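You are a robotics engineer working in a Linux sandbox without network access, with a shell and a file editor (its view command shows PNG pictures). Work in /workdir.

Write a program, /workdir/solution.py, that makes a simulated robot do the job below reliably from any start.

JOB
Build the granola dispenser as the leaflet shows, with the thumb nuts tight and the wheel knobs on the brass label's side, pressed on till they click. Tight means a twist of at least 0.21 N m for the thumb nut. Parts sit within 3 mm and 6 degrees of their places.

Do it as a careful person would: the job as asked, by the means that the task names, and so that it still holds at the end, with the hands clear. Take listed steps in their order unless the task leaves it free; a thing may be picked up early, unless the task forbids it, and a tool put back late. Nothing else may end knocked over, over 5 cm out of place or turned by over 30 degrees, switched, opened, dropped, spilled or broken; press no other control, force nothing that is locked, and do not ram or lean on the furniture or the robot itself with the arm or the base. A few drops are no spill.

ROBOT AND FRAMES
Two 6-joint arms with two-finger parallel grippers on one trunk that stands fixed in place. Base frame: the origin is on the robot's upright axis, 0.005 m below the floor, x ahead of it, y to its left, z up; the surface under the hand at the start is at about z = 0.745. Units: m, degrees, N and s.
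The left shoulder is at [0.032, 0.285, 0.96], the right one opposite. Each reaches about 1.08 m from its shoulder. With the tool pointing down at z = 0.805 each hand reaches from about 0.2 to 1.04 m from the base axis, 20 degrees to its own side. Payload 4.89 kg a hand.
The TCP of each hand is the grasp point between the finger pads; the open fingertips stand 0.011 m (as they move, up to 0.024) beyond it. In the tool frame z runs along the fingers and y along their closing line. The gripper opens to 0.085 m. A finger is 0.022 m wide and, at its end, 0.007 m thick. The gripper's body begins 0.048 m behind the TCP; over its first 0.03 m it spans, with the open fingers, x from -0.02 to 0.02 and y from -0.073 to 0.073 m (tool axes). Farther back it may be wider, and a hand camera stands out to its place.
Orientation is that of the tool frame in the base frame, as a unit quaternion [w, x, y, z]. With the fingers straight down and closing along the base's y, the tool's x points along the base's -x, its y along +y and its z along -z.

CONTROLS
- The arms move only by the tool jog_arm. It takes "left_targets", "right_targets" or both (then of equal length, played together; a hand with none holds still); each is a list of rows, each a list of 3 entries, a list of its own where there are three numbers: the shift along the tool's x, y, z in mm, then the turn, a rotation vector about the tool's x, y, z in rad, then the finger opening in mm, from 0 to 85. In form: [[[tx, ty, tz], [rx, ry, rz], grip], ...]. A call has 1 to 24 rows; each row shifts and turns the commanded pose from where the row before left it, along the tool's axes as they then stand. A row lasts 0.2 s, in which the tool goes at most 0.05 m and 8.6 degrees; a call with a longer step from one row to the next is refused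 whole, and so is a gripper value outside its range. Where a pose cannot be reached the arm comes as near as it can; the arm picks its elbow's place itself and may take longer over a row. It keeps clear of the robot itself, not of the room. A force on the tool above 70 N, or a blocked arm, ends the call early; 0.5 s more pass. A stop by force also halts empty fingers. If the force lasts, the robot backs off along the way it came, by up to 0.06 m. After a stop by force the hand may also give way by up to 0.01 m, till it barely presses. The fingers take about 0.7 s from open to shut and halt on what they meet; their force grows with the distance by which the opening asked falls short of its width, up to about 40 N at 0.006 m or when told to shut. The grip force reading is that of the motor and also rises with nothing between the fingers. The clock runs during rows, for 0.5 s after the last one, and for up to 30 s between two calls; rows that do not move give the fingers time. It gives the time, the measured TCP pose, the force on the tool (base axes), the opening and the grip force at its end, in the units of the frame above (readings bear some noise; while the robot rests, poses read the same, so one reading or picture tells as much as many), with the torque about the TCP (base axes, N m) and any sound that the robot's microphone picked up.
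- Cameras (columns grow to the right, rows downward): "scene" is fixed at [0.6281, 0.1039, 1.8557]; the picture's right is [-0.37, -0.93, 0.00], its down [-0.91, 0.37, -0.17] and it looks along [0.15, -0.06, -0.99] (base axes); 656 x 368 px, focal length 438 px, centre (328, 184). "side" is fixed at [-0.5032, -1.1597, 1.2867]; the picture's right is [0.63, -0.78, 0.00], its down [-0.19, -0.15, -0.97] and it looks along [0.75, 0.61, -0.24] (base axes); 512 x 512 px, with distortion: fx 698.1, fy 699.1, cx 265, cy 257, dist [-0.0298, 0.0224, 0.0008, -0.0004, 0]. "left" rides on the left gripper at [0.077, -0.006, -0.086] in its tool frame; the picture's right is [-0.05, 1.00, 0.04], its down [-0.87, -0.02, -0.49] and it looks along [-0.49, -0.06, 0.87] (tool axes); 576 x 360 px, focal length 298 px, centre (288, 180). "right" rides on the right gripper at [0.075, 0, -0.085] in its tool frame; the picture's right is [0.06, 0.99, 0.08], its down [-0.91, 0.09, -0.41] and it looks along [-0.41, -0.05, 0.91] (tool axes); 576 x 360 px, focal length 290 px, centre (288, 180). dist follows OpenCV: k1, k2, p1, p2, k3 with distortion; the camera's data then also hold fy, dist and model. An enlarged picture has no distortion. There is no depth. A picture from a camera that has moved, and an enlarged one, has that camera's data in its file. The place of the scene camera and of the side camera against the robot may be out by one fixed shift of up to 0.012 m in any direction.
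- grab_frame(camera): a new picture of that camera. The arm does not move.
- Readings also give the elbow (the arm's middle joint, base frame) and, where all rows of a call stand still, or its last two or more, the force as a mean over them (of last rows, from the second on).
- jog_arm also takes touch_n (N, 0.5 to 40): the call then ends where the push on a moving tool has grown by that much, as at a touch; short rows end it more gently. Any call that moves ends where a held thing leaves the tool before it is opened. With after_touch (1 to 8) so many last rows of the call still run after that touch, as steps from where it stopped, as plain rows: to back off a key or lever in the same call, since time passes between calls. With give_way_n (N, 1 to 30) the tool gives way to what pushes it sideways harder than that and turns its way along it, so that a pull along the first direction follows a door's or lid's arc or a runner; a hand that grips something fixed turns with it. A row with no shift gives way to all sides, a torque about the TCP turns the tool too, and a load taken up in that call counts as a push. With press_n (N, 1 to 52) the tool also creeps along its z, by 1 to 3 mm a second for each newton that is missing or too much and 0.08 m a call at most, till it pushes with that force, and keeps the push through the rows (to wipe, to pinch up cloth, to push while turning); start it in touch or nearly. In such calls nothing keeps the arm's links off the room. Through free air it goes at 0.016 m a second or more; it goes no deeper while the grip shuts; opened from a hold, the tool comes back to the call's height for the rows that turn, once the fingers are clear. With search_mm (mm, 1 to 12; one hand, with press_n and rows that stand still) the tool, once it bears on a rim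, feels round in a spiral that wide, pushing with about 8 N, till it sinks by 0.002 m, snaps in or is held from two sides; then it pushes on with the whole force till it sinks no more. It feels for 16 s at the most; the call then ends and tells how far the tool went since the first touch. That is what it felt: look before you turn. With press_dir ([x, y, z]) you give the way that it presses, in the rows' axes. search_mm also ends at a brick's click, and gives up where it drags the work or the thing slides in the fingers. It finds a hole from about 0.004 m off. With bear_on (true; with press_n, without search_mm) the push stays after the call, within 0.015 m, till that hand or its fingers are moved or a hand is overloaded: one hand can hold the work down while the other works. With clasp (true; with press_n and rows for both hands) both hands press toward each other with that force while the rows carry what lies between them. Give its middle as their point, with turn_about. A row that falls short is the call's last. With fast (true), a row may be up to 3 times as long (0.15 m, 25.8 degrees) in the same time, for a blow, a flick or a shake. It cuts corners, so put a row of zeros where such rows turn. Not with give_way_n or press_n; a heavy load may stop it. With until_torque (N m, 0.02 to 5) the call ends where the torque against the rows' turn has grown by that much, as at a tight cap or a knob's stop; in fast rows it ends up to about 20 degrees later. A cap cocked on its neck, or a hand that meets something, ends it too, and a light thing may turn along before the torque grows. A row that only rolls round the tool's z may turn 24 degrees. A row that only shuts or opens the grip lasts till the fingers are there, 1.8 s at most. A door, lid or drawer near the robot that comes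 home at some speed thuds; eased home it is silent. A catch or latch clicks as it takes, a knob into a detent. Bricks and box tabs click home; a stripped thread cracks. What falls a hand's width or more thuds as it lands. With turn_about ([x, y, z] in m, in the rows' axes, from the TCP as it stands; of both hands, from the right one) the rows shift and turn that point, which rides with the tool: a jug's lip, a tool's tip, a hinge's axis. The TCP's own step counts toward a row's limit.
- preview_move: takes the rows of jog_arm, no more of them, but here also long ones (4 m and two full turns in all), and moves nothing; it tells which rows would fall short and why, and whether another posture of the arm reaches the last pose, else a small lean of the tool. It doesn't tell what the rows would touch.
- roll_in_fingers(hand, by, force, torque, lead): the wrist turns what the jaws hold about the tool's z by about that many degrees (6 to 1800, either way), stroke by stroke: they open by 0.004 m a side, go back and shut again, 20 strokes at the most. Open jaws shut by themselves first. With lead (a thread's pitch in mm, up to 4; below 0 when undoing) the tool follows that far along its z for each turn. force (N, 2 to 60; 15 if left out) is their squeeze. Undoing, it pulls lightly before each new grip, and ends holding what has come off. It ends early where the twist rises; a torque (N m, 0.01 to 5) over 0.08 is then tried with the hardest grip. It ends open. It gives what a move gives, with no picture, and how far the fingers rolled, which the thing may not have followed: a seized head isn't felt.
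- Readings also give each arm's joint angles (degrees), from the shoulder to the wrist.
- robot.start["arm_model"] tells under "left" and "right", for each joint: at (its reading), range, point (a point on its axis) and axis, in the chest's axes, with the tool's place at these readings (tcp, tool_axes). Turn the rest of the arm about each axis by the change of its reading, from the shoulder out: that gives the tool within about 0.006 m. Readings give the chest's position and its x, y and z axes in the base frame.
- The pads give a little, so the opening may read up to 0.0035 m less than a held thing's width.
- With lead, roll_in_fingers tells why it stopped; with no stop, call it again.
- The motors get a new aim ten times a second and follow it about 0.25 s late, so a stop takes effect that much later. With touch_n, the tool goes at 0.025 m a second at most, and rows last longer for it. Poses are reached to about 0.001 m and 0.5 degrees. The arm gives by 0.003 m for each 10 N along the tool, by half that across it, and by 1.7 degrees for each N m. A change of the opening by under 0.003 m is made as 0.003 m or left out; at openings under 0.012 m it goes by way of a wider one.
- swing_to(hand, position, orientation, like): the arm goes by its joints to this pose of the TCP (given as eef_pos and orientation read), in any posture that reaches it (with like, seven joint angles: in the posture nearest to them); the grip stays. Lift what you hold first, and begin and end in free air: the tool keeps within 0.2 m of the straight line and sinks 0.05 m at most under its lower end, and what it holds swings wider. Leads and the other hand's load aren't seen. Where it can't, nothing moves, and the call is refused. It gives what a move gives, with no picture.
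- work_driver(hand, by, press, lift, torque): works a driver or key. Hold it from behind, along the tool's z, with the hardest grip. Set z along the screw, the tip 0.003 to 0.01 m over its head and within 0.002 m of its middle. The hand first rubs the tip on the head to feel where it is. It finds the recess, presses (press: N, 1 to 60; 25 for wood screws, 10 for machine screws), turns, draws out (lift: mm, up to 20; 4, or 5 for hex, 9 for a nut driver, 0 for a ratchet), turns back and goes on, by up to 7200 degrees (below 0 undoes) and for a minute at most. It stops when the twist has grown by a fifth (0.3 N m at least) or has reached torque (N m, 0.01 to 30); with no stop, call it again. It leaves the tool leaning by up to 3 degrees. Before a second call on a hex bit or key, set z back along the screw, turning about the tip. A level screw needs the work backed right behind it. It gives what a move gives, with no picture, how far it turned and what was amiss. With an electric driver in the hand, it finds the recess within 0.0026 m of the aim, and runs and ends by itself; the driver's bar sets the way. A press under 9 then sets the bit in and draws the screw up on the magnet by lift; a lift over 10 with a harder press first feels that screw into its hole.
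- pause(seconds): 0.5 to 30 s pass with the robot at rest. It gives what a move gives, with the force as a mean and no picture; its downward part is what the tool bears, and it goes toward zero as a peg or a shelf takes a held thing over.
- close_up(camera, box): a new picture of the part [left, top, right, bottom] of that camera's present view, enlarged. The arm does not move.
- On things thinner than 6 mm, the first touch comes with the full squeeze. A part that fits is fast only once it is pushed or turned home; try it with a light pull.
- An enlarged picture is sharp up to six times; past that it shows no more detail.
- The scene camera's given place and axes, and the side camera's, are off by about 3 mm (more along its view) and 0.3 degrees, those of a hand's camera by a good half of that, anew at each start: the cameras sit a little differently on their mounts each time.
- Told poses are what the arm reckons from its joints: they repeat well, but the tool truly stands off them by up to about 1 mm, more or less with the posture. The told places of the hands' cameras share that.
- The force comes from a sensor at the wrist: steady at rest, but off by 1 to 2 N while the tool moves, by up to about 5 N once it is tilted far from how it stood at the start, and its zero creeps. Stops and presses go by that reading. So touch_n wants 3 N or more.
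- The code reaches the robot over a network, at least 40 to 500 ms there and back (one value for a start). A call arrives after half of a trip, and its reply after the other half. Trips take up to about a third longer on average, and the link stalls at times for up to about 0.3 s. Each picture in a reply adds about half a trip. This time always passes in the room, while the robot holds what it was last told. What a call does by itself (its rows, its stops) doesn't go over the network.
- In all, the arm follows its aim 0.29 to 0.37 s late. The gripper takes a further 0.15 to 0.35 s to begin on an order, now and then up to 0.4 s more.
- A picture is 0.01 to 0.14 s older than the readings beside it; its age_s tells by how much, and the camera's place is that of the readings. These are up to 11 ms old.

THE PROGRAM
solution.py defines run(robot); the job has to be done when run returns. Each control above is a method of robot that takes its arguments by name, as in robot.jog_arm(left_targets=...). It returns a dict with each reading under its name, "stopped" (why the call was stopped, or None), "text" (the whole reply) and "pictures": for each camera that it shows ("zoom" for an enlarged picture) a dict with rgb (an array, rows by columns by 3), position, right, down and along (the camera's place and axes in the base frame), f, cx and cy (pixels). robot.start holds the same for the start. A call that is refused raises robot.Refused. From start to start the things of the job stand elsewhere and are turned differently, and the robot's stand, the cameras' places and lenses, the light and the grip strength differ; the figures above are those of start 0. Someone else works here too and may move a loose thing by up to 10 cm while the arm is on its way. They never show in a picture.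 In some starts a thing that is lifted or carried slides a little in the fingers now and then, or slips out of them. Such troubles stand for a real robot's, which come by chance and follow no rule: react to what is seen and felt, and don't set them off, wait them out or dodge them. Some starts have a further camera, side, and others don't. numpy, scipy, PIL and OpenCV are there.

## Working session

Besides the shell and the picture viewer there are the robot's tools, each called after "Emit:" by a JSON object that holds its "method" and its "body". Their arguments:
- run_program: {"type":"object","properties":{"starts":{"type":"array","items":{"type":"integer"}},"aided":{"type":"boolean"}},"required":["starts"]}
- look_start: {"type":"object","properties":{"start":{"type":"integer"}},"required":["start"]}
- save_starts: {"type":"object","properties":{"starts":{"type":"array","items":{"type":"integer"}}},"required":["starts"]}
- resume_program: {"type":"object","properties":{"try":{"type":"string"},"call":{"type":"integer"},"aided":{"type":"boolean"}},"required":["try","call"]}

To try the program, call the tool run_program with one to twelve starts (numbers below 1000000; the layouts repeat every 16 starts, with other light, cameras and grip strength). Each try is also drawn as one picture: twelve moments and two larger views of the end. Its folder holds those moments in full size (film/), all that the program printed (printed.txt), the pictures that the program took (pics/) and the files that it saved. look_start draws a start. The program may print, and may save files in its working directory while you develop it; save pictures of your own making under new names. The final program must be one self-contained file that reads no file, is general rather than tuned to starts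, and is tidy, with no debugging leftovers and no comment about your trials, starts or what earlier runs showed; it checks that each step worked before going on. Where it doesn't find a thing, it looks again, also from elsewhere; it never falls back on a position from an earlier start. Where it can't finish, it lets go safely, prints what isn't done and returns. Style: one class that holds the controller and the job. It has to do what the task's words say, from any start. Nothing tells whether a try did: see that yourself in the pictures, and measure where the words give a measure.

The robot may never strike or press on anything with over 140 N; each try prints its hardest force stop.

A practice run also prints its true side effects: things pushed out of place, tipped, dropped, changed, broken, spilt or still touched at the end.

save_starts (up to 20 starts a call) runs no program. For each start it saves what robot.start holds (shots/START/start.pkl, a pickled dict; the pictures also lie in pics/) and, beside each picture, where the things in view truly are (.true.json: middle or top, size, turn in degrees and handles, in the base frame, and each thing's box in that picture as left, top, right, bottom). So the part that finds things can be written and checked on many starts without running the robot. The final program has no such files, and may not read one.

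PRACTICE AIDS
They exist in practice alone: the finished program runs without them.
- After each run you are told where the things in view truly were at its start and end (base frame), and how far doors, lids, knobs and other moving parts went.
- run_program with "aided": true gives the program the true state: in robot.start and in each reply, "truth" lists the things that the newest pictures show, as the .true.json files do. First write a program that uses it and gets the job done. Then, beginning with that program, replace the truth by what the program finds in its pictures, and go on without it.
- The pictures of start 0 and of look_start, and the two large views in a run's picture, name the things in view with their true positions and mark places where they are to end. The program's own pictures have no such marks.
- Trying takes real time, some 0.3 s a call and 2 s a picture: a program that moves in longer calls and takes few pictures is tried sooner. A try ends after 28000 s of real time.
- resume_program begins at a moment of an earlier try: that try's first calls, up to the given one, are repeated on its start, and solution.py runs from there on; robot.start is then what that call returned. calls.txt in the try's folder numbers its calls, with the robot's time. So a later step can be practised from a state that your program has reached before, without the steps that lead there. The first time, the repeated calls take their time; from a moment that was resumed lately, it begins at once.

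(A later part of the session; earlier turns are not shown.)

```bash
cd /workdir && cat src/15_look.py src/20_fit.py
```

```text
    # ------------------------------------------------------------------------------- pictures

    @staticmethod
    def camera_pose(picture):
        pose = shift(*picture["position"])
        pose[:3, :3] = Rotation.from_matrix(np.array([picture["right"], picture["down"], picture["along"]]).T).as_matrix()
        return pose

    def snap(self, camera, points=None):
        """A new view from a camera, enlarged as far as the given points allow."""
        lens = self.lenses[camera]
        size = np.array(lens["rgb"].shape[1::-1])
        part = 1.0
        if points is not None:
            pose = self.tool(camera) @ self.mount[camera] if camera in HANDS else self.camera_pose(lens)
            whole = SimpleNamespace(f=lens["f"], centre=np.array([lens["cx"], lens["cy"]]))
            where = np.clip(self.pixels(whole, carry(inv(pose @ self.lens_error[camera]), points)), 0, size)
            part = max((np.ptp(where, axis=0) / size).max(), 1 / 6)
        if part > 0.9:
            picture = self.call("grab_frame", camera=camera)["pictures"][camera]
        else:
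            corner = np.clip((where.min(0) + where.max(0) - part * size) / 2, 0, size * (1 - part))
            frame = [int(value) for value in (*corner, *(corner + part * size))]
            picture = self.call("close_up", camera=camera, box=frame)["pictures"]["zoom"]
        return self.view(camera, picture)

    def view(self, camera, picture):
        told = self.camera_pose(picture)
        view = SimpleNamespace(camera=camera, told=told, pose=told @ self.lens_error[camera], screens=[], levels={},
                               f=picture["f"], size=np.array(picture["rgb"].shape[1::-1]),
                               centre=np.array([picture["cx"], picture["cy"]]) - 0.5,
                               image=cv2.GaussianBlur(np.asarray(picture["rgb"], np.float32), (0, 0), 0.7))
        if camera in HANDS:
            view.tool = told @ inv(self.mount[camera])
            view.screens.append((finger_screen(self.width(camera)), view.tool))
        return view

    def middle(self, kind, pose):
        return carry(self.sized(pose), (self.corners[kind].min(0) + self.corners[kind].max(0)) / 2)

    def rests(self, kind):
        """The poses in which a part may lie over a point of the table, the upright one first."""
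        yield self.at(z=RESTING[kind])
        for axis, degrees in TOPPLED.get(kind, ()):
            yield self.lying(kind, turn(axis, degrees))

    @staticmethod
    def period(kind, rest):
        """After how many degrees about the upright a resting part looks the same again."""
        return 360 if kind == "wheel" or abs(rest[2, 2]) < 0.99 else 1 if kind in ROUND else 180

    def lying(self, kind, rotation):
        lowest = carry(self.sized(rotation), self.corners[kind])[:, 2].min()
        return shift(*-self.middle(kind, rotation)[:2], -lowest) @ rotation

    def around(self, kind, pose, margin):
        """Points that enclose a part with a margin."""
        corners = carry(self.sized(pose), self.corners[kind])
        return np.concatenate([corners + margin * way for way in np.concatenate([np.eye(3), -np.eye(3)])[[0, 1, 3, 4]]])

    @staticmethod
    def edge_maps(image):
        """For eight directions, how clearly an edge of that direction passes at or next to each pixel."""
        slope_x, slope_y = (cv2.Sobel(image, cv2.CV_32F, *order) / 8 for order in ((1, 0), (0, 1)))
        xx, yy, xy = (slope_x ** 2).sum(2), (slope_y ** 2).sum(2), (slope_x * slope_y).sum(2)
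        contrast = np.sqrt(xx + yy) / (image.mean(2) + 40)
        strength, doubled = contrast ** 2 / (contrast ** 2 + 0.06 ** 2), np.arctan2(-2 * xy, yy - xx)
        maps = []
        for direction in np.arange(8) * np.pi / 4:
            match = np.nan_to_num(strength * np.maximum(np.cos(doubled - np.float32(direction)), 0) ** 2)
            match = cv2.dilate(match, np.ones((3, 3)))
            maps.append(cv2.GaussianBlur(match, (0, 0), 0.7) - 0.5 * cv2.blur(match, (21, 21)))
        return np.array(maps)

    def scores(self, view, kind, poses, shifts, screens, grain):
        """How well a part suits a view's edges at each pose (rows) with each shift (columns, base frame)."""
        depth = np.linalg.norm(self.middle(kind, poses[0]) - view.pose[:3, 3])
        shrink = min(1.0, depth / view.f / grain)
        maps = self.edge_maps(cv2.resize(view.image, None, fx=shrink, fy=shrink, interpolation=cv2.INTER_AREA))
        maps[:, [0, -1]] = maps[:, :, [0, -1]] = 0
        limit = np.array(maps.shape[:0:-1]) - 1
        local_shifts = (shifts @ view.pose[:3, :3]).astype(np.float32)
        scores = np.zeros((len(poses), len(shifts)))
        for row, pose in enumerate(poses):
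            points, along = self.outline(view, kind, self.sized(pose), screens, shifts.max() * view.f / depth)
            if len(points) < 15:
                continue
            chosen = np.linspace(0, len(points) - 1, min(len(points), 130)).astype(int)
            to_camera = inv(view.pose) @ self.sized(pose)
            local = carry(to_camera, points[chosen])
            tangent = self.pixels(view, carry(to_camera, (points + MM * along)[chosen])) - self.pixels(view, local)
            direction = np.round(heading(tangent.T) / 22.5).astype(int) % 8
            where = (self.pixels(view, local.astype(np.float32) + local_shifts[:, None]) + 0.5) * shrink
            where = np.clip(where, 0, limit).astype(int)
            scores[row] = maps[direction, where[..., 1], where[..., 0]].mean(1)
        return scores

    def search(self, views, kind, poses, shifts, screens=(), grain=0.7 * MM):
        """Tries each pose with each shift, and gives the one that suits the views' edges best."""
        scores = sum(self.scores(view, kind, poses, shifts, screens, grain) for view in views)
        row, column = np.unravel_index(scores.argmax(), scores.shape)
        return shift(*shifts[column]) @ poses[row]

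    @staticmethod
    def grid(directions, reach, step=1.4 * MM):
        """Shifts along two or three directions that fill a circle or a ball."""
        steps = np.arange(-int(reach / step), int(reach / step) + 1) * step
        shifts = np.array(list(itertools.product(steps, repeat=len(directions)))) @ directions
        return shifts[np.linalg.norm(shifts, axis=1) <= reach]

    def refine(self, views, kind, pose, spread, screens=(), frame=None, reaches=(2.0, 1.2, 0.8, 0.5)):
        """Fits a part's pose; spread is how far it may be off along (mm) and about (degrees) the frame's axes."""
        frame = pose if frame is None else frame
        rest = self.sized(inv(frame) @ pose)
        spread = np.r_[np.array(spread[:3]) * MM, np.radians(spread[3:])]
        six, share = self.fit(views, kind, lambda x: frame @ nudge(x) @ rest, spread, screens, reaches)
        return frame @ nudge(six) @ inv(frame) @ pose, share

    def locate(self, view, kind, pose, reach, swing, screens=(), height=0.7, coarse=1.0):
        """Finds a standing thing within reach (m) and swing (degrees) of a pose. Gives its pose and the share of its edges seen."""
        step = np.degrees(coarse * 1.6 * MM / np.abs(self.corners[kind][:, :2]).max())
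        count = 0 if kind in ROUND else int(swing / step)
        centre = shift(*pose[:3, 3])
        poses = [centre @ turn("z", i * step) @ inv(centre) @ pose for i in range(-count, count + 1)]
        shifts = self.grid(np.eye(3)[:2], reach, coarse * 1.4 * MM)
        rough = self.search([view], kind, poses, shifts, screens, coarse * 0.7 * MM)

        def best(*starts):
            return best_of(self.refine([view], kind, start, (3 * coarse, 3 * coarse, height, 0.05, 0.05, 3), screens,
                                       shift(*start[:3, 3]), coarse * np.array([2.0, 1.2, 0.8, 0.5])) for start in starts)

        pose, share = best(rough, pose)
        if share < 0.7:  # one edge of a thin wall may have been taken for the other
            pose, share = best(pose, *(pose @ turn("z", way) @ shift(2.5 * MM) @ turn("z", -way) for way in (0, 90, 180, 270)))
        return pose, share

    def viewpoint(self, hand, point, bearing, lean, distance):
        """The tool pose from which the hand's camera looks at a point along a bearing, leaning from straight down."""
        sight = unit(self.mount[hand][:3, :3] @ [0, -0.2, 1])
        pose = turn("z", bearing) @ turn("y", np.degrees(np.arctan2(-sight[0], sight[2])) - lean) @ DOWN
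        pose[:3, 3] = point - pose[:3, :3] @ (self.mount[hand][:3, 3] + distance * sight)
        return pose

    def calibrate(self, hand):
        """Learns from the open fingers' pads how the hand's camera truly sits. Tells whether they were seen well."""
        self.set_fingers(hand, 0.085)
        self.lens_error[hand] = np.eye(4)
        view = self.snap(hand, carry(self.tool(hand), self.edges["pads"][0] * 1.2))
        view.screens = []
        size, self.scale = self.scale, 1.0
        rough = self.search([view], "pads", [view.tool], self.grid(np.eye(3), 0.009, 0.7 * MM))
        pads, share = self.refine([view], "pads", rough, (2, 2, 2, 0.01, 0.01, 0.01))
        self.scale = size
        if share > 0.65:
            self.lens_error[hand] = inv(view.pose) @ view.tool @ inv(pads) @ view.pose
        note('lens', pp(self.lens_error[hand]))
        return share > 0.65

    def gauge(self, views, thing):
        """Fits a part's pose and size to views from several sides. Gives them and the share of its edges seen."""
        first, _ = self.locate(views[0], thing.kind, thing.pose, 0.025, 4, height=10)
        first, _ = self.refine(views[:1], thing.kind, first, (3, 3, 10, 0.05, 0.05, 1), reaches=(5, 3, 2, 1))
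        eye, fits = views[0].pose[:3, 3], []
        for grown in np.arange(-0.06, 0.061, 0.01):
            pose = shift(*grown * (first[:3, 3] - eye)) @ first
            x, share = self.fit(
                views, thing.kind, lambda x: self.sized(pose @ nudge(x)) @ np.diag([1 + grown + x[6]] * 3 + [1]),
                (0.005, 0.005, 0.005, 0.001, 0.001, 0.02, 0.01), reaches=(3, 2, 1.2, 0.8, 0.6))
            fits.append((pose @ nudge(x), self.scale * (1 + grown + x[6]), share))
        return best_of(fits)

    def look_round(self, thing, sides):
        """Views of a thing by the nearer hand, from sides given as bearing, lean and distance, as far as it reaches."""
        middle = self.middle(thing.kind, thing.pose)
        hand, views = HANDS[int(middle[1] < 0)], []
        self.park(self.other(hand))
        for aside, lean, distance in sides:
            tries = (self.viewpoint(hand, middle, heading(middle - SHOULDER[hand]) + part * aside, lean + more, distance + back)
                     for part in (1, 0.7, 0.4) for more in (0, -10, 10, 20, 30) for back in (0, 0.05, 0.1))
            pose = next((pose for pose in tries if self.free(hand, pose, 0.03) and self.in_sight(pose @ self.mount[hand], thing, middle[None])), None)
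            if pose is not None:
                self.travel(hand, pose)
                views.append(self.snap(hand, self.around(thing.kind, thing.pose, 0.025)))
        return views

    def in_sight(self, camera_pose, thing, points):
        """Whether nothing else hides points of a thing from a camera."""
        eye = camera_pose[:3, 3]
        return not any(hides(shape, carry(inv(at), points), carry(inv(at), eye)).any() for shape, at in self.screens(thing))

    def measure(self, thing):
        """Learns the parts' size and the table's height by looking at a part from three sides."""
        views = self.look_round(thing, ((0, 5, 0.38), (0, -15, 0.24), (0, 40, 0.26)))
        pose, scale, share = self.gauge(views, thing) if len(views) > 1 else (None, None, 0.0)
        if share < 0.6:
            raise RuntimeError(f"the {thing.kind} couldn't be measured")
        thing.pose, self.scale, self.table = pose, scale, pose[2, 3]

    def make_out(self, views, thing):
        """The pose in which a thing lies, on whichever face, and the evidence for that."""
        kind, screens, fits = thing.kind, self.screens(thing), []
        step = min(15, np.degrees(6 * MM / np.ptp(self.corners[kind], axis=0).max()))

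        def fit(start):
            """Edges that are found speak for a pose; missing ones, floating and sinking speak against it."""
            centre = shift(*self.middle(kind, start))
            pose, _ = self.refine(views, kind, start, (5, 5, 5, 8, 8, 8), screens, centre, (5, 3, 2, 1.2, 0.8))
            drawing = self.sized(pose)
            weights = np.concatenate([self.trace(view, inv(view.pose) @ drawing, *self.outline(view, kind, drawing, screens), 1.5)[2]
                                      for view in views])
            afloat = min(self.leeway(thing, pose), carry(drawing, self.corners[kind])[:, 2].min() - self.table)
            return pose, max(0, (weights - 0.25).sum()) * np.exp(-(afloat / 0.01) ** 2)

        for rest in self.rests(kind):
            poses = [shift(*self.middle(kind, thing.pose)) @ turn("z", angle) @ shift(*-self.middle(kind, rest)) @ rest
                     for angle in np.arange(0, self.period(kind, rest), step)]
            fits.append(fit(self.search(views, kind, poses, self.grid(np.eye(3), 0.023, 2.5 * MM), screens, 1.4 * MM)))
        note('rests', [round(f[1]) for f in fits])
        pose, _ = best_of(fits)
        centre = shift(*self.middle(kind, pose))
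        fits += [fit(centre @ turn("z", way) @ turn("x", 12) @ turn("z", -way) @ inv(centre) @ pose) for way in range(0, 360, 60)]
        return best_of(fits)

    def examine(self, thing):
        """Looks closely at how a thing lies. Tells whether it is there."""
        views = self.look_round(thing, ((-60, 35, 0.26), (0, 10, 0.26), (60, 35, 0.26)))
        thing.pose, evidence = self.make_out(views, thing) if len(views) > 1 else (thing.pose, 0.0)
        note('examined', thing.kind, round(evidence), len(views), pp(thing.pose))
        return evidence > PROVEN and any(self.coloured(view, thing.kind, thing.pose) > 0.3 for view in views)
    # -------------------------------------------------------------------------- fitting edges

    @staticmethod
    def pixels(view, local):
        """Columns and rows of points that are given in the camera's frame."""
        return view.f * local[..., :2] / np.maximum(local[..., 2:], 0.01) + view.centre

    @staticmethod
    def sample(image, pixels):
        if not len(pixels):
            return np.zeros(pixels.shape[:-1] + image.shape[2:])
        flat = pixels.reshape(len(pixels), -1, 2).astype(np.float32)
        values = cv2.remap(image, flat, None, cv2.INTER_LINEAR, borderMode=cv2.BORDER_REPLICATE)
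        return values.reshape(pixels.shape[:-1] + image.shape[2:])

    def sized(self, pose):
        """The pose of a drawing, with the size that the parts have at this start."""
        return pose @ np.diag([self.scale, self.scale, self.scale, 1.0])

    def outline(self, view, kind, drawing, screens=(), margin=0.0):
        """The edge points of a part (drawing: its sized pose) that a view shows, and their directions."""
        shape = DRAWINGS[kind]
        eye = view.pose[:3, 3]
        local_eye = carry(inv(drawing), eye)
        points, along = map(np.concatenate, zip(self.edges[kind], flanks(shape, local_eye, 1.5 * MM)))
        world = carry(drawing, points)
        where = self.pixels(view, carry(inv(view.pose), world))
        shown = ((where > 3 - margin) & (where < view.size - 4 + margin)).all(1)
        shown &= np.abs((unit(points - local_eye) * along).sum(1)) < 0.97
        shown &= ~hides(shape, points, local_eye)
        for screen, pose in list(screens) + view.screens:
            shown &= ~hides(screen, carry(inv(pose), world), carry(inv(pose), eye))
        return points[shown], along[shown]

    def trace(self, view, to_camera, points, along, reach):
        """Looks to both sides of each edge point, by reach pixels, for an edge in the picture."""
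        where = self.pixels(view, carry(to_camera, points))
        tangent = unit(self.pixels(view, carry(to_camera, points + MM * along)) - where)
        normal = tangent[:, ::-1] * [1, -1]
        steps = np.arange(-np.ceil(reach) - 1.5, np.ceil(reach) + 1.6, 0.5)
        grid = (where[:, None, None] + normal[:, None, None] * steps[:, None, None]
                + tangent[:, None, None] * np.arange(-2, 3)[:, None])
        profile = self.sample(view.image, grid).mean(2)
        slope = np.linalg.norm(profile[:, 2:] - profile[:, :-2], axis=2)
        before, here, after = slope[:, :-2], slope[:, 1:-1], slope[:, 2:]
        contrast = here / (profile[:, 2:-2].mean(2) + 40)
        peak = (here >= before) & (here > after) & (contrast > 0.02)
        offset = steps[2:-2] + 0.25 * (after - before) / np.maximum(2 * here - before - after, 1e-6)
        merit = peak * np.sqrt(contrast) * np.exp(-(steps[2:-2] / reach) ** 2)
        best = np.arange(len(points)), merit.argmax(1)
        weight = peak[best] * contrast[best] / (contrast[best] + 0.05)
        return where + normal * np.where(peak[best], offset[best], 0)[:, None], normal, weight

    def fit(self, views, kind, place, spread, screens=(), reaches=(3.0, 1.5, 0.8, 0.5)):
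        """Finds the numbers x for which the drawing, at the sized pose place(x), lies on the views' edges.

        Each number is expected within its spread of zero; reaches are how far (mm) each round looks for edges.
        Gives the numbers and the share of edge points found, in the direction where that is least.
        """
        spread = np.array(spread, float)
        x, share = np.zeros(len(spread)), 0.0
        for reach in reaches:
            traced = []
            for view in views:
                to_camera = inv(view.pose) @ place(x * spread)
                points, along = self.outline(view, kind, place(x * spread), screens)
                if len(points) > 8:
                    span = max(1.5, reach * MM * view.f / np.median(carry(to_camera, points)[:, 2]))
                    traced.append((view, points, *self.trace(view, to_camera, points, along, span), np.full(len(points), span)))
            if not traced:
                break
            normals, weight, span = (np.concatenate([row[i] for row in traced]) for i in (3, 4, 5))

            def misses(values):
                pose = place(values * spread)
                return np.concatenate([((self.pixels(view, carry(inv(view.pose) @ pose, points)) - found) * normal).sum(1)
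                                       for view, points, found, normal, _, _ in traced])

            miss = misses(x)
            slopes = np.stack([(misses(x + 1e-3 * step) - miss) / 1e-3 for step in np.eye(len(x))], 1)
            for _ in range(6):
                trust = 0.25 * weight / (1 + (4 * miss / span) ** 2) ** 2
                step = np.linalg.solve(slopes.T @ (slopes * trust[:, None]) + np.eye(len(x)), -slopes.T @ (trust * miss) - x)
                x, miss = x + step, miss + slopes @ step
            met = normals[(weight > 0) & (np.abs(miss) < np.maximum(1.0, 0.7 * span))]
            share = np.linalg.eigvals(np.linalg.solve(normals.T @ normals + np.eye(2), met.T @ met)).real.min()
        return x * spread, share
```

```bash
cd /workdir && cat src/25_survey.py src/30_plan.py; cat dev/harness.py dev/full.py
```

```text
    # ------------------------------------------------------------------------ surveying the table

    def mosaic(self, camera):
        """A camera's whole view, put together from enlarged pictures where it shows the work area."""
        times = 2 if camera in HANDS else 4
        picture = self.call("grab_frame", camera=camera)["pictures"][camera]
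        whole = self.view(camera, picture)
        (width, height), tile = whole.size, whole.size // times
        image = cv2.resize(np.asarray(picture["rgb"], np.float32), None, fx=times, fy=times)
        area = np.mgrid[0.45:1.2:0.02, -0.85:0.85:0.02, self.table:self.table:1j].reshape(3, -1).T
        wanted = (self.pixels(whole, carry(inv(whole.pose), area)) // tile).tolist()
        for column, row in itertools.product(range(times), repeat=2):
            if [column, row] in wanted:
                frame = [int(value) for value in (*tile * (column, row), *tile * (column + 1, row + 1))]
                zoom = self.call("close_up", camera=camera, box=frame)["pictures"]["zoom"]
                image[row * height:(row + 1) * height, column * width:(column + 1) * width] = zoom["rgb"]
        return self.view(camera, dict(picture, rgb=image, **{key: picture[key] * times for key in ("f", "cx", "cy")}))

    @staticmethod
    def flatten(view, frame, size, step):
        """The view as it falls on a frame's x-y plane, with columns along x and rows along y; NaN where it ends."""
        lens = np.array([[view.f, 0, view.centre[0]], [0, view.f, view.centre[1]], [0, 0, 1]])
        plane = (inv(view.pose) @ frame)[:3, [0, 1, 3]] * [step, step, 1]
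        return cv2.warpPerspective(view.image, lens @ plane, (round(size[0] / step), round(size[1] / step)),
                                   flags=cv2.WARP_INVERSE_MAP | cv2.INTER_LINEAR, borderValue=(np.nan,) * 3)

    def level_maps(self, view, height):
        """The edge maps of the work area, in hundredths, for edges at some height over the table."""
        if height not in view.levels:
            flat = self.flatten(view, AREA @ shift(z=self.table + height), AREA_SIZE, CELL / 2)
            view.levels[height] = np.rint(100 * self.edge_maps(flat)[:, ::2, ::2]).astype(np.int8)
        return view.levels[height]

    def candidates(self, view, kind, rest):
        """The poses in the work area at which the upper edges of a part that rests in some way suit a view best, and how well."""
        shape, above = DRAWINGS[kind], 100 * rest[2, :3]
        points, along = map(np.concatenate, zip(self.edges[kind], flanks(shape, above, 1.6 * MM)))
        shown = ~hides(shape, points, above) & (np.abs(along @ rest[2, :3]) < 0.9)
        shown &= ~inside(shape, points + 0.3 * MM * (np.array([(1, 1, 3), (1, -1, 3), (-1, 1, 3), (-1, -1, 3)]) @ rest[:3, :3])[:, None]).any(0)
        chosen = np.flatnonzero(shown)[np.linspace(0, shown.sum() - 1, 90).astype(int)]
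        points, along = carry(self.sized(rest), points[chosen]), along[chosen] @ rest[:3, :3].T
        levels, lengthwise = np.round(points[:, 2] / (5 * MM)) * 5 * MM, np.abs(along[:, 0]) > np.abs(along[:, 1])
        rows, columns = self.level_maps(view, levels[0]).shape[1:]
        best, turns = np.zeros((rows, columns), np.float32), np.zeros((rows, columns))
        step = np.degrees(3 * MM / np.abs(points[:, :2]).max())
        for angle in np.arange(0, self.period(kind, rest), step):
            offsets = np.round(carry(turn("z", angle), points)[:, :2] / CELL).astype(int)
            directions = np.round((heading(along.T) + angle) / 22.5).astype(int) % 8
            sums = np.zeros((2, rows + 200, columns + 200), np.int16)
            for (x, y), level, direction, group in zip(100 - offsets, levels, directions, lengthwise):
                sums[int(group), y:y + rows, x:x + columns] += self.level_maps(view, level)[direction]
            score = np.minimum(*sums[:, 100:-100, 100:-100] / np.float32(100 * np.bincount(lengthwise))[:, None, None])
            turns[score > best], best = angle, np.maximum(best, score)
        for _ in range(8):
            _, score, _, (column, row) = cv2.minMaxLoc(best)
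            cv2.circle(best, (column, row), int(0.02 / CELL), 0, -1)
            yield score, AREA @ shift(column * CELL, row * CELL, self.table) @ turn("z", turns[row, column]) @ rest

    def coloured(self, view, kind, pose):
        """How nearly, from 0 to 1, the view shows a part's colour at a pose."""
        half, *ranges = COLOURS[kind]
        points = np.array([(a, b, 1) for a, b in itertools.product((-1, 0, 1), repeat=2) if a or b]) * half * MM
        red, green, blue = np.median(self.sample(view.image, self.pixels(view, carry(inv(view.pose) @ self.sized(pose), points))), 0)
        total = red + green + blue
        values = np.array([(red - blue) / (total + 30), (green - red) / (total + 30), total / 3])
        return np.exp(-(((values - np.clip(values, *zip(*ranges))) / (0.07, 0.07, 40)) ** 2).sum())

    def spot(self, view, kind):
        """The likeliest pose in a view for a part that stands clear of the known things, and how likely it is."""
        found = [(None, 0.0)]
        for score, rough in self.candidates(view, kind, next(self.rests(kind))):
            thing = SimpleNamespace(kind=kind, pose=rough)
            clear = self.leeway(thing, rough) > -2 * MM and self.unclaimed(rough)
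            for flip in FLIPS.get(kind, [0]) if clear else ():
                pose, share = self.refine([view], kind, rough @ turn("z", flip), (3, 3, 2, 0.05, 0.05, 3),
                                          self.screens(thing), shift(*rough[:3, 3]), (4, 3, 2, 1.5))
                found.append((pose, score * share * self.coloured(view, kind, pose)))
                pose[2, 3] = rough[2, 3]
        return best_of(found)

    def unexplained(self, view):
        """A view without what is unchanged since the survey, and without the known things (of flat ones, their edges)."""
        known = np.zeros(view.image.shape[:2], np.uint8)
        for thing in self.standing():
            to_camera = inv(view.pose) @ self.sized(thing.pose)
            if thing.kind in ("base", "bridge", "dish"):
                points = self.outline(view, thing.kind, self.sized(thing.pose))[0]
                known[tuple(self.pixels(view, carry(to_camera, points)).astype(int).T[::-1])] = 1
            else:
                where = self.pixels(view, carry(to_camera, self.corners[thing.kind]))
                cv2.fillConvexPoly(known, cv2.convexHull(where.astype(np.int32)), 1)
        blank = cv2.distanceTransform(1 - known, cv2.DIST_L2, 3) < 0.003 * view.f / (view.pose[2, 3] - self.table)
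        if view.camera == "scene":
            change = (np.abs(view.image - self.backdrop) / (view.image + self.backdrop + 40)).max(2)
            blank |= cv2.dilate(cv2.blur(change, (15, 15)), np.ones((41, 41))) < 0.06
        return SimpleNamespace(**vars(view) | dict(image=np.where(blank[..., None], np.float32("nan"), view.image), levels={}))

    def likeliest(self, view, kind, found, count):
        """Of scored poses, the few best that lie apart; the part's colour speaks for a pose."""
        chosen = []
        for merit, pose in sorted(((score * max(0.4, self.coloured(view, kind, pose)), pose) for score, pose in found),
                                  key=lambda one: -one[0]):
            if merit > SPOTTED / 2 and all(np.linalg.norm(self.middle(kind, pose) - self.middle(kind, one)) > 0.035 for one in chosen):
                note('suspect', round(merit, 2), self.middle(kind, pose))
                chosen.append(pose)
        return chosen[:count]

    def suspects(self, view, thing):
        """The likeliest poses in a view for a part that may have fallen over, or onto something near where it was lost."""
        kind, rest_of_view = thing.kind, self.unexplained(view)
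        for pose in self.likeliest(view, kind, [one for rest in self.rests(kind) for one in self.candidates(rest_of_view, kind, rest)], 3):
            middle = self.middle(kind, pose)
            lifts = np.outer(np.arange(0.15, 0, -0.003), unit(view.pose[:3, 3] - middle))
            balls = np.c_[middle + lifts, np.full(len(lifts), 0.8 * (middle[2] - self.table))]
            yield shift(*next((lift for lift, ball in zip(lifts, balls) if self.room_around(ball[None], self.standing()) < 0), [0])) @ pose
        bodies = [carry(self.sized(one.pose), self.corners[one.kind]) for one in self.standing() if one.kind in GRIPS]
        tops = {round(body[:, 2].max() - self.table, 2) for body in bodies if cdist(body[:, :2], [thing.pose[:2, 3]]).min() < 0.1}
        perched = [(score, pose) for top, rest in itertools.product(tops, self.rests(kind))
                   for score, pose in self.candidates(view, kind, shift(z=top) @ rest) if abs(self.leeway(thing, pose)) < 0.008
                   and self.unclaimed(pose) and self.in_sight(view.pose, thing, self.middle(kind, pose)[None])]
        yield from self.likeliest(view, kind, perched, 2)

    def unclaimed(self, pose):
        """Whether no known thing stands at a pose."""
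        return all(gap(one.pose, pose)[0] > 0.02 for one in self.standing())

    def find(self, view, thing):
        """Looks for a lost thing in a view: on the dispenser if it was there, and else anywhere on the table."""
        if thing.kind == "leaflet":
            thing.pose, share = self.locate(view, "leaflet", shift(1.05, 0.25, self.table), 0.55, 35, height=3, coarse=6)
            thing.lost = share < 0.25
            return
        if thing.side is not None and thing.pose is not None:
            reach, swing, coarse = (0.14, 45, 2.5) if thing.kind == "base" else (0.005, 3, 1.5)
            pose, share = self.locate(view, thing.kind, thing.pose, reach, swing, self.screens(thing), coarse=coarse)
            thing.lost = share < 0.6
            if thing.kind == "base" and not thing.lost:
                self.follow(pose @ inv(thing.pose))
        if not thing.lost:
            return
        pose, merit = self.spot(view, thing.kind)
        note('spot', thing.kind, round(merit, 2))
        if thing.pose is not None and thing.kind != "base":
            for pose in itertools.chain([pose] * int(merit > SPOTTED), self.suspects(view, thing)):
                suspect = SimpleNamespace(kind=thing.kind, pose=pose)
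                if self.examine(suspect) and self.unclaimed(suspect.pose):
                    thing.pose, thing.side, thing.lost = suspect.pose, None, False
                    return
        elif merit > SPOTTED:
            if thing.pose is None:
                thing.pose, thing.side = pose, 0 if thing.kind == "base" else None
            else:
                self.follow(pose @ turn("z", 180 * (pose[:3, 0] @ thing.pose[:3, 0] < 0)) @ inv(thing.pose))
            thing.lost = False

    def overviews(self):
        """Views of the table: from the scene camera, and then from the hands' cameras at several places."""
        for hand in HANDS:
            self.park(hand)
        yield self.mosaic("scene")
        for (x, y, lean), hand in itertools.product(OVERVIEWS, HANDS):
            pose = self.viewpoint(hand, np.array([x, y * SIDE[hand], self.table]), 0, lean, 0.5)
            self.park(self.other(hand))
            if self.free(hand, pose):
                self.travel(hand, pose)
                yield self.mosaic(hand)

    def find_lost(self):
        """Looks for all lost things, from as many places as that takes."""
        for view in self.overviews() if any(thing.lost for thing in self.things) else ():
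            for thing in self.things:
                if thing.lost:
                    self.find(view, thing)
            if not any(thing.lost for thing in self.things):
                return
        for thing in self.things:
            if thing.lost:
                raise RuntimeError(f"a {thing.kind} is nowhere to be seen")

    def survey(self):
        """Finds all things, their size and the table's height."""
        for hand in HANDS:
            calibrated = self.calibrate(hand)
            self.park(hand)
            if not calibrated:
                self.calibrate(hand)
        view, merits = self.mosaic("scene"), {}
        self.things, self.backdrop = [], view.image
        for self.scale in (0.935, 0.957, 0.98, 1.0):
            merits[self.scale] = self.spot(view, "bridge")[1]
        self.scale = max(merits, key=merits.get)
        self.things = [SimpleNamespace(kind=kind, pose=None, side=None, lost=True, in_hand=None, hold=None)
                       for kind in ("leaflet", *COLOURS) for _ in range(1 if kind in ("leaflet", "base", "bridge") else 2)]
        for thing in self.things:
            self.find(view, thing)
        self.find_lost()
        bridge = self.loose("bridge")[0]
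        self.measure(bridge)
        seen, share = self.locate(view, "bridge", bridge.pose, 0.025, 2, height=10, coarse=2)
        if share > 0.6:
            self.lens_error["scene"] = inv(view.told) @ shift(*(bridge.pose - seen)[:3, 3]) @ view.pose
        note('scene error', pp(self.lens_error["scene"]), self.scale, self.table)
        for thing in self.things:
            thing.pose, thing.lost = (thing.pose, False) if thing is bridge else (None, True)
        self.find_lost()
        outlines = [carry(self.sized(thing.pose), self.corners[thing.kind]) for thing in self.things if thing.kind != "leaflet"]
        self.bounds = ConvexHull(np.concatenate(outlines)[:, :2]).equations
        return True

    def label_contrast(self, face):
        """How much brighter the middle of one of the base's long sides is than the rest; None if it can't be seen."""
        base = self.part("base")
        strip = np.array([(x, -70.2, z) for x in range(-70, 71, 2) for z in (5, 7, 9)]) * MM
        points = carry(self.sized(base.pose @ face), strip)
        for lean, aside, hand in itertools.product((45, 35, 25), (0, 25, -25, 50, -50), sorted(HANDS, key=self.parked)):
            pose = self.viewpoint(hand, points.mean(0), heading((base.pose @ face)[:3, 1]) + aside, lean, 0.28)
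            if self.in_sight(pose @ self.mount[hand], base, points) and self.free(hand, pose, 0.03, alone=True):
                self.park(self.other(hand))
                self.travel(hand, pose)
                self.confirm(hand, base, 0.012, 3)
                points = carry(self.sized(base.pose @ face), strip)
                view = self.snap(hand, points)
                red = self.sample(view.image, self.pixels(view, carry(inv(view.pose), points)))[:, 0]
                along = np.abs(strip[:, 0]) / MM
                return np.median(red[along < 38]) / np.median(red[along > 44])
        return None

    def read_label(self):
        """Turns the base's frame so that the brass label lies on its -y side."""
        base = self.part("base")
        near, far = sorted((np.eye(4), turn("z", 180)), key=lambda face: -(base.pose @ face)[0, 1])
        here = self.label_contrast(near)
        there = self.label_contrast(far) if here is None or here < 1.5 else 1.0
< truncated lines 235-279 >
...given hold, among other things."""
        best = SimpleNamespace(hand=hand, hold=hold, pose=pose, twist=None, cost=np.inf)
        if seated and (hold.cost >= MAKESHIFT or thing.kind == "nut" and hold.tilt):
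            return best
        for twist in self.twists(thing.kind, seated):
            things = others + [SimpleNamespace(kind=thing.kind, pose=pose @ twist)]
            cost = hold.cost / 2 + self.effort(hand, pose @ twist @ hold.pose, min(hold.width + SLACK, 0.085), things)
            if cost < best.cost:
                best.twist, best.cost = twist, cost
        best.cost += 0.4 * self.parked(hand)
        return best

    def grasps(self, thing, pose, others, seated=False):
        """One grasp for each hand and hold, always in the same order."""
        for hold, hand in itertools.product(self.holds(thing.kind), HANDS):
            yield self.grasp(hand, hold, thing, pose, others, seated)

    def reachable(self, thing, others):
        return any(grasp.cost < 6 for grasp in self.grasps(thing, thing.pose, others))

    @staticmethod
    def cheapest(grasps, count=3):
        return sorted((grasp for grasp in grasps if grasp.cost < np.inf), key=lambda grasp: grasp.cost)[:count]

    def inland(self, points):
        """How far points lie inside the stretch of the table that the parts were laid out on."""
        return -(points[..., :2] @ self.bounds[:, :2].T + self.bounds[:, 2]).max(-1)

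    def spots(self, thing, rest, period):
        """Free poses on the table to set a thing down at, turned within a period, at the roomiest and nearest places."""
        points = np.mgrid[0.5:1:0.02, -0.7:0.7:0.02, self.table:self.table:1j].reshape(3, -1).T
        points = points[self.inland(points) > 0.035]
        room = np.min([distance_to(BODIES[one.kind], carry(inv(self.sized(one.pose)), points + height * UP))
                       for one in self.standing(thing) for height in (0.005, 0.07)], axis=0)
        merit = np.minimum(room, 0.11) - 0.1 * np.linalg.norm(points[:, :2] - [0.62, 0], axis=1)
        chosen = []
        for point in points[np.argsort(-merit)]:
            if len(chosen) < 8 and all(np.linalg.norm(point - other) > 0.08 for other in chosen):
                chosen.append(point)
        poses = [shift(*point) @ turn("z", angle) @ rest for point in chosen for angle in range(0, period, 20)]
        return [pose for pose in poses if self.leeway(thing, pose) > 0.012]

    def leeway(self, thing, pose):
        """How far from other things a thing would be at a pose."""
        corners = carry(self.sized(pose), self.corners[thing.kind])
        return self.room_around(np.c_[corners, np.zeros(len(corners))], self.standing(thing))

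    def detours(self, thing, ends=None):
        """Plans that move a thing to where it can be taken for one of the given grasps, or else from straight above."""
        others, rest = self.standing(thing), next(self.rests(thing.kind))
        takes = self.cheapest(self.grasps(thing, thing.pose, others))
        if ends is None:
            ends = [SimpleNamespace(hand=hand, hold=next(self.holds(thing.kind)), cost=0) for hand in HANDS]
        for spot in self.spots(thing, rest, self.period(thing.kind, rest)) if takes and ends else ():
            onward = min(self.grasp(end.hand, end.hold, thing, spot, others).cost + 2 * end.cost for end in ends)
            for take in takes if onward < np.inf else ():
                leave = self.grasp(take.hand, take.hold, thing, spot, others)
                yield SimpleNamespace(thing=thing, take=take, leave=leave, cost=take.cost + leave.cost + onward + 2)

    def rightings(self, thing):
        """Plans that turn a toppled thing about the closing line: upright, or else onto its side, where it can be stood up."""
        others = self.standing(thing)

        def onward(spot):
            slant = shift(*self.middle(thing.kind, spot)) @ turn("z", heading(spot[:3, 2])) @ turn("y", 45) @ DOWN @ shift(z=-0.02)
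            return min(10, *(self.effort(hand, slant @ turn("z", flip), 0.05, others) for hand in HANDS for flip in (0, 180)))

        for take, lean in itertools.product(self.cheapest(self.grasps(thing, thing.pose, others), 24), (0, -70, 70, -90, 90)):
            rest = shift(z=0.004) @ self.lying(thing.kind, nudge([0, 0, 0, *np.radians(lean) * take.hold.pose[:3, 1]]))
            for spot in self.spots(thing, rest, 360)[:36] if angle_between((rest @ take.hold.pose)[:3, 2], -UP) < 61 else ():
                cost = take.cost + self.effort(take.hand, spot @ take.hold.pose, take.hold.width + SLACK, others)
                if cost < np.inf:
                    yield SimpleNamespace(thing=thing, take=take, leave=SimpleNamespace(pose=spot, twist=np.eye(4)),
                                          cost=cost + (abs(lean) / 7 + onward(spot) if lean else 0))

    def clearings(self, things, seat=None):
        """Plans that move away another thing, which bars the way to one of the things or to their seat."""
        for other in (one for one in self.standing(*things) if one.side is None and one.kind in GRIPS):
            if any(self.reachable(thing, self.standing(thing, other)) for thing in things) and (
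                    seat is None or self.cheapest(self.grasps(things[0], seat, self.standing(other), seated=True))):
                yield from (plan for plan in self.detours(other) if gap(plan.leave.pose, other.pose)[0] > 0.1)

    def plan(self, things, seat):
        """Chooses a thing and the grasps to take and to leave it.

        That is one of the given things, to its seat or to a better pose on the table, or a thing that bars the way.
        """
        toppled = [thing for thing in things if angle_between(thing.pose[:3, 2], UP) > 32]
        if toppled:
            things, plans = toppled, [plan for thing in toppled for plan in self.rightings(thing)]
        else:
            ends = list(self.grasps(things[0], seat, self.standing(), seated=True))
            plans = [SimpleNamespace(thing=thing, take=take, leave=leave, cost=take.cost + 2 * leave.cost) for thing in things
                     for take, leave in zip(self.grasps(thing, thing.pose, self.standing(thing)), ends)]
            if min(plan.cost for plan in plans) > 7:
                plans += [plan for thing in things for plan in self.detours(thing, self.cheapest(ends))]
        if not self.cheapest(plans):
            plans = self.clearings(things, seat)
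        for plan in self.cheapest(plans):
            note('plan cost', round(plan.cost, 2), plan.take.hand, 'tilt', plan.take.hold.tilt, 'w', round(plan.take.hold.width, 3), plan.thing.kind, 'direct', plan.leave.pose is seat)
            return plan
        for thing in things:
            thing.lost = True
        raise RuntimeError(f"no arm can bring a {things[0].kind} to its place")

    def strain(self, pose):
        """How far out of easy reach the work on the nuts and knobs lies when the base stands at a pose."""
        points = carry(self.sized(pose), np.array([(POST, 0, 0), (-POST, 0, 0), (BAY, -185, 0), (-BAY, -185, 0)]) * MM)
        return max(0.0, cdist(points[:, :2], [SHOULDER[hand][:2] for hand in HANDS]).min(1).max() - EASY_REACH)

    def plan_draw(self):
        """The grasp on the bridge and the shortest slide that bring the dispenser within reach."""
        base, bridge = self.part("base"), self.part("bridge")
        others = [thing for thing in self.standing() if thing.side is None]
        takes = self.cheapest(self.grasps(bridge, bridge.pose, self.standing(bridge)), 8)
        centre = shift(*base.pose[:3, 3])
        moves = [(np.linalg.norm(way) + abs(angle) / 500, shift(*way) @ centre @ turn("z", angle) @ inv(centre))
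                 for way in self.grid(np.eye(3)[:2], 0.3, 0.015) for angle in range(-90, 91, 10)]
        for _, move in sorted(moves, key=lambda one: one[0] + 6 * self.strain(one[1] @ base.pose)):
            sweep = (carry(self.sized(pose), self.corners["base"]) for pose in self.line(base.pose, move @ base.pose, 0.02)[::-1])
            if all(self.inland(corners).min() > -0.02 and self.room_around(np.pad(corners, ((0, 0), (0, 1))), others) > 0.01
                   for corners in sweep):
                for take in takes:
                    if self.effort(take.hand, move @ bridge.pose @ take.twist @ take.hold.pose, 0.075, others) < np.inf:
                        return take, move
        raise RuntimeError("the dispenser can't be brought within reach")


# ---- development harness ----
import pickle, time, base64, zlib, os
np.set_printoptions(precision=2, suppress=True, linewidth=170)
KINDS = {'granola dispenser base':'base','bridge plate':'bridge','crumb dish':'dish','thumb nut':'nut','granola chute':'chute','portion wheel':'wheel','wheel knob':'knob','granola hopper':'hopper','hopper lid':'lid'}
STD = ('time_s','eef_pos','orientation','ft_force','moment','gripper_width','grasp_force','joint angles','elbow','chest ','mean force','joints allow')
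class Proxy:
    def __init__(s, robot, n0=0):
        s.r = robot; s.start = robot.start; s.Refused = robot.Refused; s.n = n0; s.log = open('log.txt', 'w'); s.rec = []; s.truth = None
    def __getattr__(s, name):
        def f(**kw):
            s.n += 1
            try: r = getattr(s.r, name)(**kw)
            except s.Refused as e:
                print(s.n, name, 'REFUSED', e, file=s.log, flush=True); raise
            if r.get('pictures') and r.get('truth'): s.truth = r['truth']
            hs = [h for h in HANDS if h + '_targets' in kw or kw.get('hand') == h]
            d = {k: (len(v) if k.endswith('targets') else (np.round(v, 2).tolist() if isinstance(v, (list, float)) else v)) for k, v in kw.items()}
            extra = ' | '.join(l for l in r['text'].split('\n') if not any(k in l for k in STD))
            print(s.n, name, d, r.get('time_s', ''), *[f"{h[0]} {r[h+'_eef_pos']} F{r[h+'_ft_force']} M{r[h+'_moment']} w{r[h+'_gripper_width']} g{r[h+'_grasp_force']}" for h in hs if h + '_eef_pos' in r], extra, file=s.log, flush=True)
            return r
        return f
def pp(T):
    return f"[{T[0,3]*1000:.1f} {T[1,3]*1000:.1f} {T[2,3]*1000:.1f} | " + ' '.join(f'{a:.2f}' for a in Rotation.from_matrix(T[:3,:3]).as_euler('xyz', degrees=True)) + ']'
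import builtins, warnings
warnings.filterwarnings('ignore')
LOG = [None]
def print(*a, **k):
    builtins.print(*a, **k)
    if 'file' not in k and LOG[0]: builtins.print('   #', *a, file=LOG[0], flush=True)
def note(*a):
    if LOG[0]: builtins.print('   #', *a, file=LOG[0], flush=True)
class Dev(DispenserBuilder):
    def __init__(self, robot, state=None):
        if state:
            self.__dict__.update(pickle.loads(zlib.decompress(base64.b64decode(state))))
            for l in self.lenses.values(): l['rgb'] = np.zeros(l['rgb'])
            self.robot = Proxy(robot, self.ncall)
            if getattr(self, 'backdrop', None) is not None: self.backdrop = cv2.imdecode(self.backdrop, 1).astype(np.float32)
            self.edges = {kind: creases(shape, 1.6 * MM) for kind, shape in DRAWINGS.items()}
            self.corners = {kind: creases(shape, 7 * MM)[0] for kind, shape in BODIES.items()}
            LOG[0] = self.robot.log
        else:
            p = Proxy(robot); LOG[0] = p.log
            super().__init__(p)
        self.nfit = 0
    def checkpoint(self, tag):
        d = {k: v for k, v in self.__dict__.items() if k not in ('robot', 'edges', 'corners')}
        d['state'] = {k: v for k, v in self.state.items() if k not in ('pictures', 'truth')}
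        d['lenses'] = {c: dict(l, rgb=l['rgb'].shape) for c, l in self.lenses.items()}
        d['ncall'] = self.robot.n
        if self.backdrop is not None: d['backdrop'] = cv2.imencode('.jpg', self.backdrop.round().astype(np.uint8), [1, 90])[1]
        open(f'ck_{self.robot.n:04d}.txt', 'wb').write(base64.b64encode(zlib.compress(pickle.dumps(d))))
        note('checkpoint', self.robot.n, tag)
    def snap(self, camera, points=None):
        v = super().snap(camera, points); v.n = self.robot.n; return v
    verbose = False
    def refine(self, views, kind, pose, spread, screens=(), *a, **k):
        out = super().refine(views, kind, pose, spread, screens, *a, **k)
        if self.verbose or kind == 'pads': self.show(views[0], kind, *out, screens)
        return out
    def locate(self, view, kind, pose, reach, swing, screens=(), **k):
        out = super().locate(view, kind, pose, reach, swing, screens, **k)
        if hasattr(view, 'n'):
            pickle.dump((view.n, kind, pose, reach, swing, [(next(i for i, s in enumerate([*DRAWINGS.values(), *BODIES.values()]) if s is sh), P) for sh, P in screens], k, view.pose, [P for _, P in view.screens], [self.width(h) for h in HANDS], out), open('looks.pkl', 'ab'))
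            self.show(view, kind, out[0], out[1], screens)
        return out
    def look_in_hand(self, hand):
        self.verbose = True
        try: super().look_in_hand(hand)
        finally: self.verbose = False
    def show(self, v, kind, pose, share, screens):
        T = inv(v.pose) @ self.sized(pose); im = np.clip(v.image[:, :, ::-1], 0, 255).astype(np.uint8).copy()
        p, a = self.outline(v, kind, v.pose @ T, screens)
        for u in self.pixels(v, carry(T, p))[::2]: cv2.circle(im, tuple((u * 16).astype(int).tolist()), 12, (255, 0, 255), -1, cv2.LINE_AA, 4)
        cv2.putText(im, f'{kind} {share:.2f}', (3, 28), 0, 0.5, (0, 255, 255), 1)
        self.nfit += 1
        cv2.imwrite(f'f_{v.n:04d}_{self.nfit:03d}_{kind}.jpg', im)
        note('fit', kind, [v.n], 'share %.2f' % share, pp(pose))
    def from_truth(self, truth):
        self.things = []
        base = [t for t in truth if 'base' in t['name']][0]
        self.table = base['foot_top_z'][0]; self.scale = base['size'][0] / 0.294
        for t in truth:
            k = KINDS[t['name']]
            P = shift(*t['centre'][:2], self.table) @ turn('z', t['yaw']) @ self.at(0, 8.8 if k == 'wheel' else 0, RESTING[k])
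            self.things.append(SimpleNamespace(kind=k, pose=P, side=0 if k == 'base' else None, lost=False, in_hand=None))
    def find_true(self, thing):
        for h in HANDS: self.park(h)
        truth = self.call('grab_frame', camera='scene')['truth']
        t = min((t for t in truth if KINDS[t['name']] == thing.kind), key=lambda t: np.linalg.norm(t['centre'][:2] - thing.pose[:2, 3]))
        print('  refound', t, 'was', pp(thing.pose))
        thing.pose = shift(*t['centre'][:2], self.table) @ turn('z', t['yaw']) @ self.at(0, 8.8 if thing.kind == 'wheel' else 0, RESTING[thing.kind]); thing.lost = False
class Full(Dev):
    def attempt(self, step, *a):
        ok = super().attempt(step, *a)
        note('STEP', step.__name__, a, ok, self.state['time_s'], 'cpu', round(time.process_time()))
        self.checkpoint(f'{step.__name__} {a}')
        return ok
def run(robot):
    d = Full(robot, STATE)
    if STATE:
        d.survey = d.read_label = lambda: True
        d.survey.__name__ = 'skip'
    d.build()
```

```bash
cd /workdir && sed -n 1,48p src/30_plan.py; tail -8 src/25_survey.py; cat dev/lg.sh dev/ctx.sh dev/ins.py dev/off.py; ls runs | tail -40
```

```text
    # ------------------------------------------------------------------------------- planning

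    def holds(self, kind):
        """The ways to hold a part, each with the tool's pose in the part's frame."""
        for way, flip, tilt in itertools.product(GRIPS[kind], (0, 180), TILTS):
            if flip and not any(way.middle[:2]):
                continue
            width, pose = way.width * self.scale * MM, turn("y", tilt) @ DOWN
            pad = carry(pose @ shift(z=fingertip(width)), PAD)
            pose[2, 3] = -way.depth * self.scale * MM - pad[:, 2].min()
            pose[0, 3] = -pad[np.abs(pad[:, 2] + pose[2, 3]) < 2 * MM, 0].mean()
            contact = self.at(*way.middle) @ turn("z", way.spin + flip) @ turn("y", way.pitch)
            yield SimpleNamespace(pose=contact @ pose, width=width, tilt=tilt, cost=way.cost, middle=contact[:3, 3])

    @staticmethod
    def twists(kind, seated):
        """The turns that leave a part as good as it was."""
        if kind == "wheel":
            return [turn("y", angle) for angle in (range(-60, 61, 10) if seated else [0])]
        return [turn("z", angle) for angle in range(0, 360, 15 if kind in ROUND else 180)]

    def effort(self, hand, pose, opening, things):
        """What it costs to come in to a pose along the tool's axis; infinite where it can't be done."""
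        way = []
        for back in (0, 0.035, APPROACH):
            way.append(arm_joints(hand, pose @ shift(z=-back)))
            if way[-1] is None or abs(way[-1][5]) > 160:
                return np.inf
        least = 0.1
        for joints in way:
            least = min(least, self.room(hand, joints, opening, things, alone=True))
            if least < 1.0 * MM:
                return np.inf
        elbow = min(joints[2] for joints in way)
        return (max(0, 6 - least / MM) * 0.6 + max(0, 30 - elbow) * 0.12 + abs(way[0][5]) / 300
                + (angle_between(pose[:3, 2], -UP) / 45) ** 2)

    def grasp(self, hand, hold, thing, pose, others, seated=False):
        """The best way for a hand to have a thing at a pose with a given hold, among other things."""
        best = SimpleNamespace(hand=hand, hold=hold, pose=pose, twist=None, cost=np.inf)
        if seated and (hold.cost >= MAKESHIFT or thing.kind == "nut" and hold.tilt):
            return best
        for twist in self.twists(thing.kind, seated):
            things = others + [SimpleNamespace(kind=thing.kind, pose=pose @ twist)]
            cost = hold.cost / 2 + self.effort(hand, pose @ twist @ hold.pose, min(hold.width + SLACK, 0.085), things)
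            if cost < best.cost:
                best.twist, best.cost = twist, cost
        near, far = sorted((np.eye(4), turn("z", 180)), key=lambda face: -(base.pose @ face)[0, 1])
        here = self.label_contrast(near)
        there = self.label_contrast(far) if here is None or here < 1.5 else 1.0
        note('label', here, there)
        if here is None and there is None:
            raise RuntimeError("the brass label can't be seen")
        base.pose = base.pose @ (near if (here or 1.3) > (there or 1.3) else far)
        return True
#!/bin/bash
# usage: lg.sh run from to
awk -v a=${2:-0} -v b=${3:-99999} '/^[0-9]/{n=$1} n>=a&&n<=b' /workdir/runs/$1/log.txt | sed "s/'left_targets'/L/; s/'right_targets'/R/; s/ x \[.*//; s/jog_arm //; s/the force on the tool changed by as much as was asked/TOUCH/; s/; the commanded pose now lies on the row's line, as far along as the tool got/ (line)/; s/ (\(left\|right\) hand)//; s/{'camera': //; s/'//g" | cut -c1-${W:-260}
#!/bin/bash
# ctx.sh run pattern before after [max]
grep -v "close_up\|travel miss\|grab_frame\|checkpoint" /workdir/runs/$1/log.txt | grep -m${5:-9} -B$3 -A$4 "$2" | sed "s/'left_targets'/L/; s/'right_targets'/R/; s/ x \[.*//; s/jog_arm //; s/the force on the tool changed.*/TOUCH/; s/; the commanded pose.*//; s/ M\[[^]]*\]//; s/ (\(left\|right\) hand)//; s/'//g" | cut -c1-${W:-170}
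import sys,re,glob
run,kinds=sys.argv[1],sys.argv[2:]
for f in sorted(glob.glob(f'/workdir/runs/{run}*/log.txt'),key=lambda f:int(re.search(r'start(\d+)',f)[1])):
    kind=None; out=[]; lastF=''
    for l in open(f):
        m=re.search(r'plan cost (\S+) (\w+) tilt (\S+) w \S+ (\w+) direct (\w+)',l)
        if m:
            kind=m[4]
            if kind in kinds: out.append(f'\n  {kind} {m[2][0]}{m[3]}{"" if m[5]=="True" else "S"}')
        if kind not in kinds: continue
        m=re.search(r'# (at mouth|after \w+|result|thread \S+ \S+) \[(\S+) (\S+) (\S+) \| (\S+) (\S+) (\S+)\]',l)
        if m and m[1]!='at mouth': out.append(f'{m[1].replace("after ","")[:1]}{m[4]}' if m[1]!='result' else f'R({m[2]},{m[3]},{m[4]},{(float(m[7])+90)%180-90:.1f})')
        elif m: out.append('/')
        m=re.search(r'# (rolled|squeeze) (.*)',l)
        if m: out.append(m[1][:2]+':'+' '.join('%.1f'%(float(x)*1000) if '.' in x else x for x in m[2].split()))
        if 'Trying' in l: out.append('!'+l.split(':')[1].strip()[4:24])
    if out: print(re.search(r'start\d+',f)[0],' '.join(out)[:900])
"""offline access to the program's code and a run's pictures"""
import glob, json, re, sys
src = ''.join(open(f).read() for f in sorted(glob.glob('/workdir/src/*.py'))) + open('/workdir/dev/harness.py').read()
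exec(compile(src, 'prog', 'exec'))
class FakeRobot:
    start = {}; Refused = Exception
def load(ck):
    import os; cwd = os.getcwd(); os.makedirs('/tmp/off', exist_ok=True); st = open(ck).read(); os.chdir('/tmp/off')
    d = Dev(FakeRobot(), st); LOG[0] = None; os.chdir(cwd); d.__class__ = DispenserBuilder
    return d
def pic_files(run):
    calls = [l.split() for l in open(run + '/log.txt') if re.match(r'\d+ (close_up|grab_frame)', l)]
    files = sorted(f for f in glob.glob(run + '/pics/*.png') if not f.split('/')[-1].startswith('000'))
    return {int(c[0]): (c[3].strip("',}"), f) for c, f in zip(calls[::-1], files[::-1])}
def picture(f):
    p = json.load(open(f[:-4] + '.json')); p['rgb'] = cv2.imread(f)[:, :, ::-1]; return p
def survey(run):
    S = pickle.load(open(run + '/survey.pkl', 'rb')); d = load(sorted(glob.glob(run + '/ck*'))[0]); d.from_truth(S['truth'])
    V = {k: SimpleNamespace(**dict(v, levels={}, image=cv2.imdecode(v['image'], 1).astype(np.float32))) for k, v in S['views'].items()}
    return d, V
def bgr(im): return np.clip(im[:, :, ::-1], 0, 255).astype(np.uint8).copy()
sys.path.insert(0, '/workdir/dev')
from mont import mont
DispenserBuilder.from_truth = Dev.from_truth
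def unpack(v): return SimpleNamespace(**dict(v, levels={}, image=cv2.imdecode(v['image'], 1).astype(np.float32)))
def drop(run):
    S = pickle.load(open(run + '/drop.pkl', 'rb')); d = load(sorted(glob.glob(run + '/ck*'))[-1])
    return d, S
024_start59
024_start60
024_start61
024_start62
024_start63
026_start0
026_start1
026_start2
026_start4
026_start5
027_start48
027_start63
027_start65
027_start66
027_start68
027_start69
028_start70
028_start71
028_start72
028_start73
028_start74
028_start75
028_start76
028_start77
028_start78
028_start79
028_start80
028_start81
029_start71
029_start72
029_start73
029_start82
029_start83
029_start84
029_start85
029_start86
029_start87
029_start88
029_start89
029_start90
```

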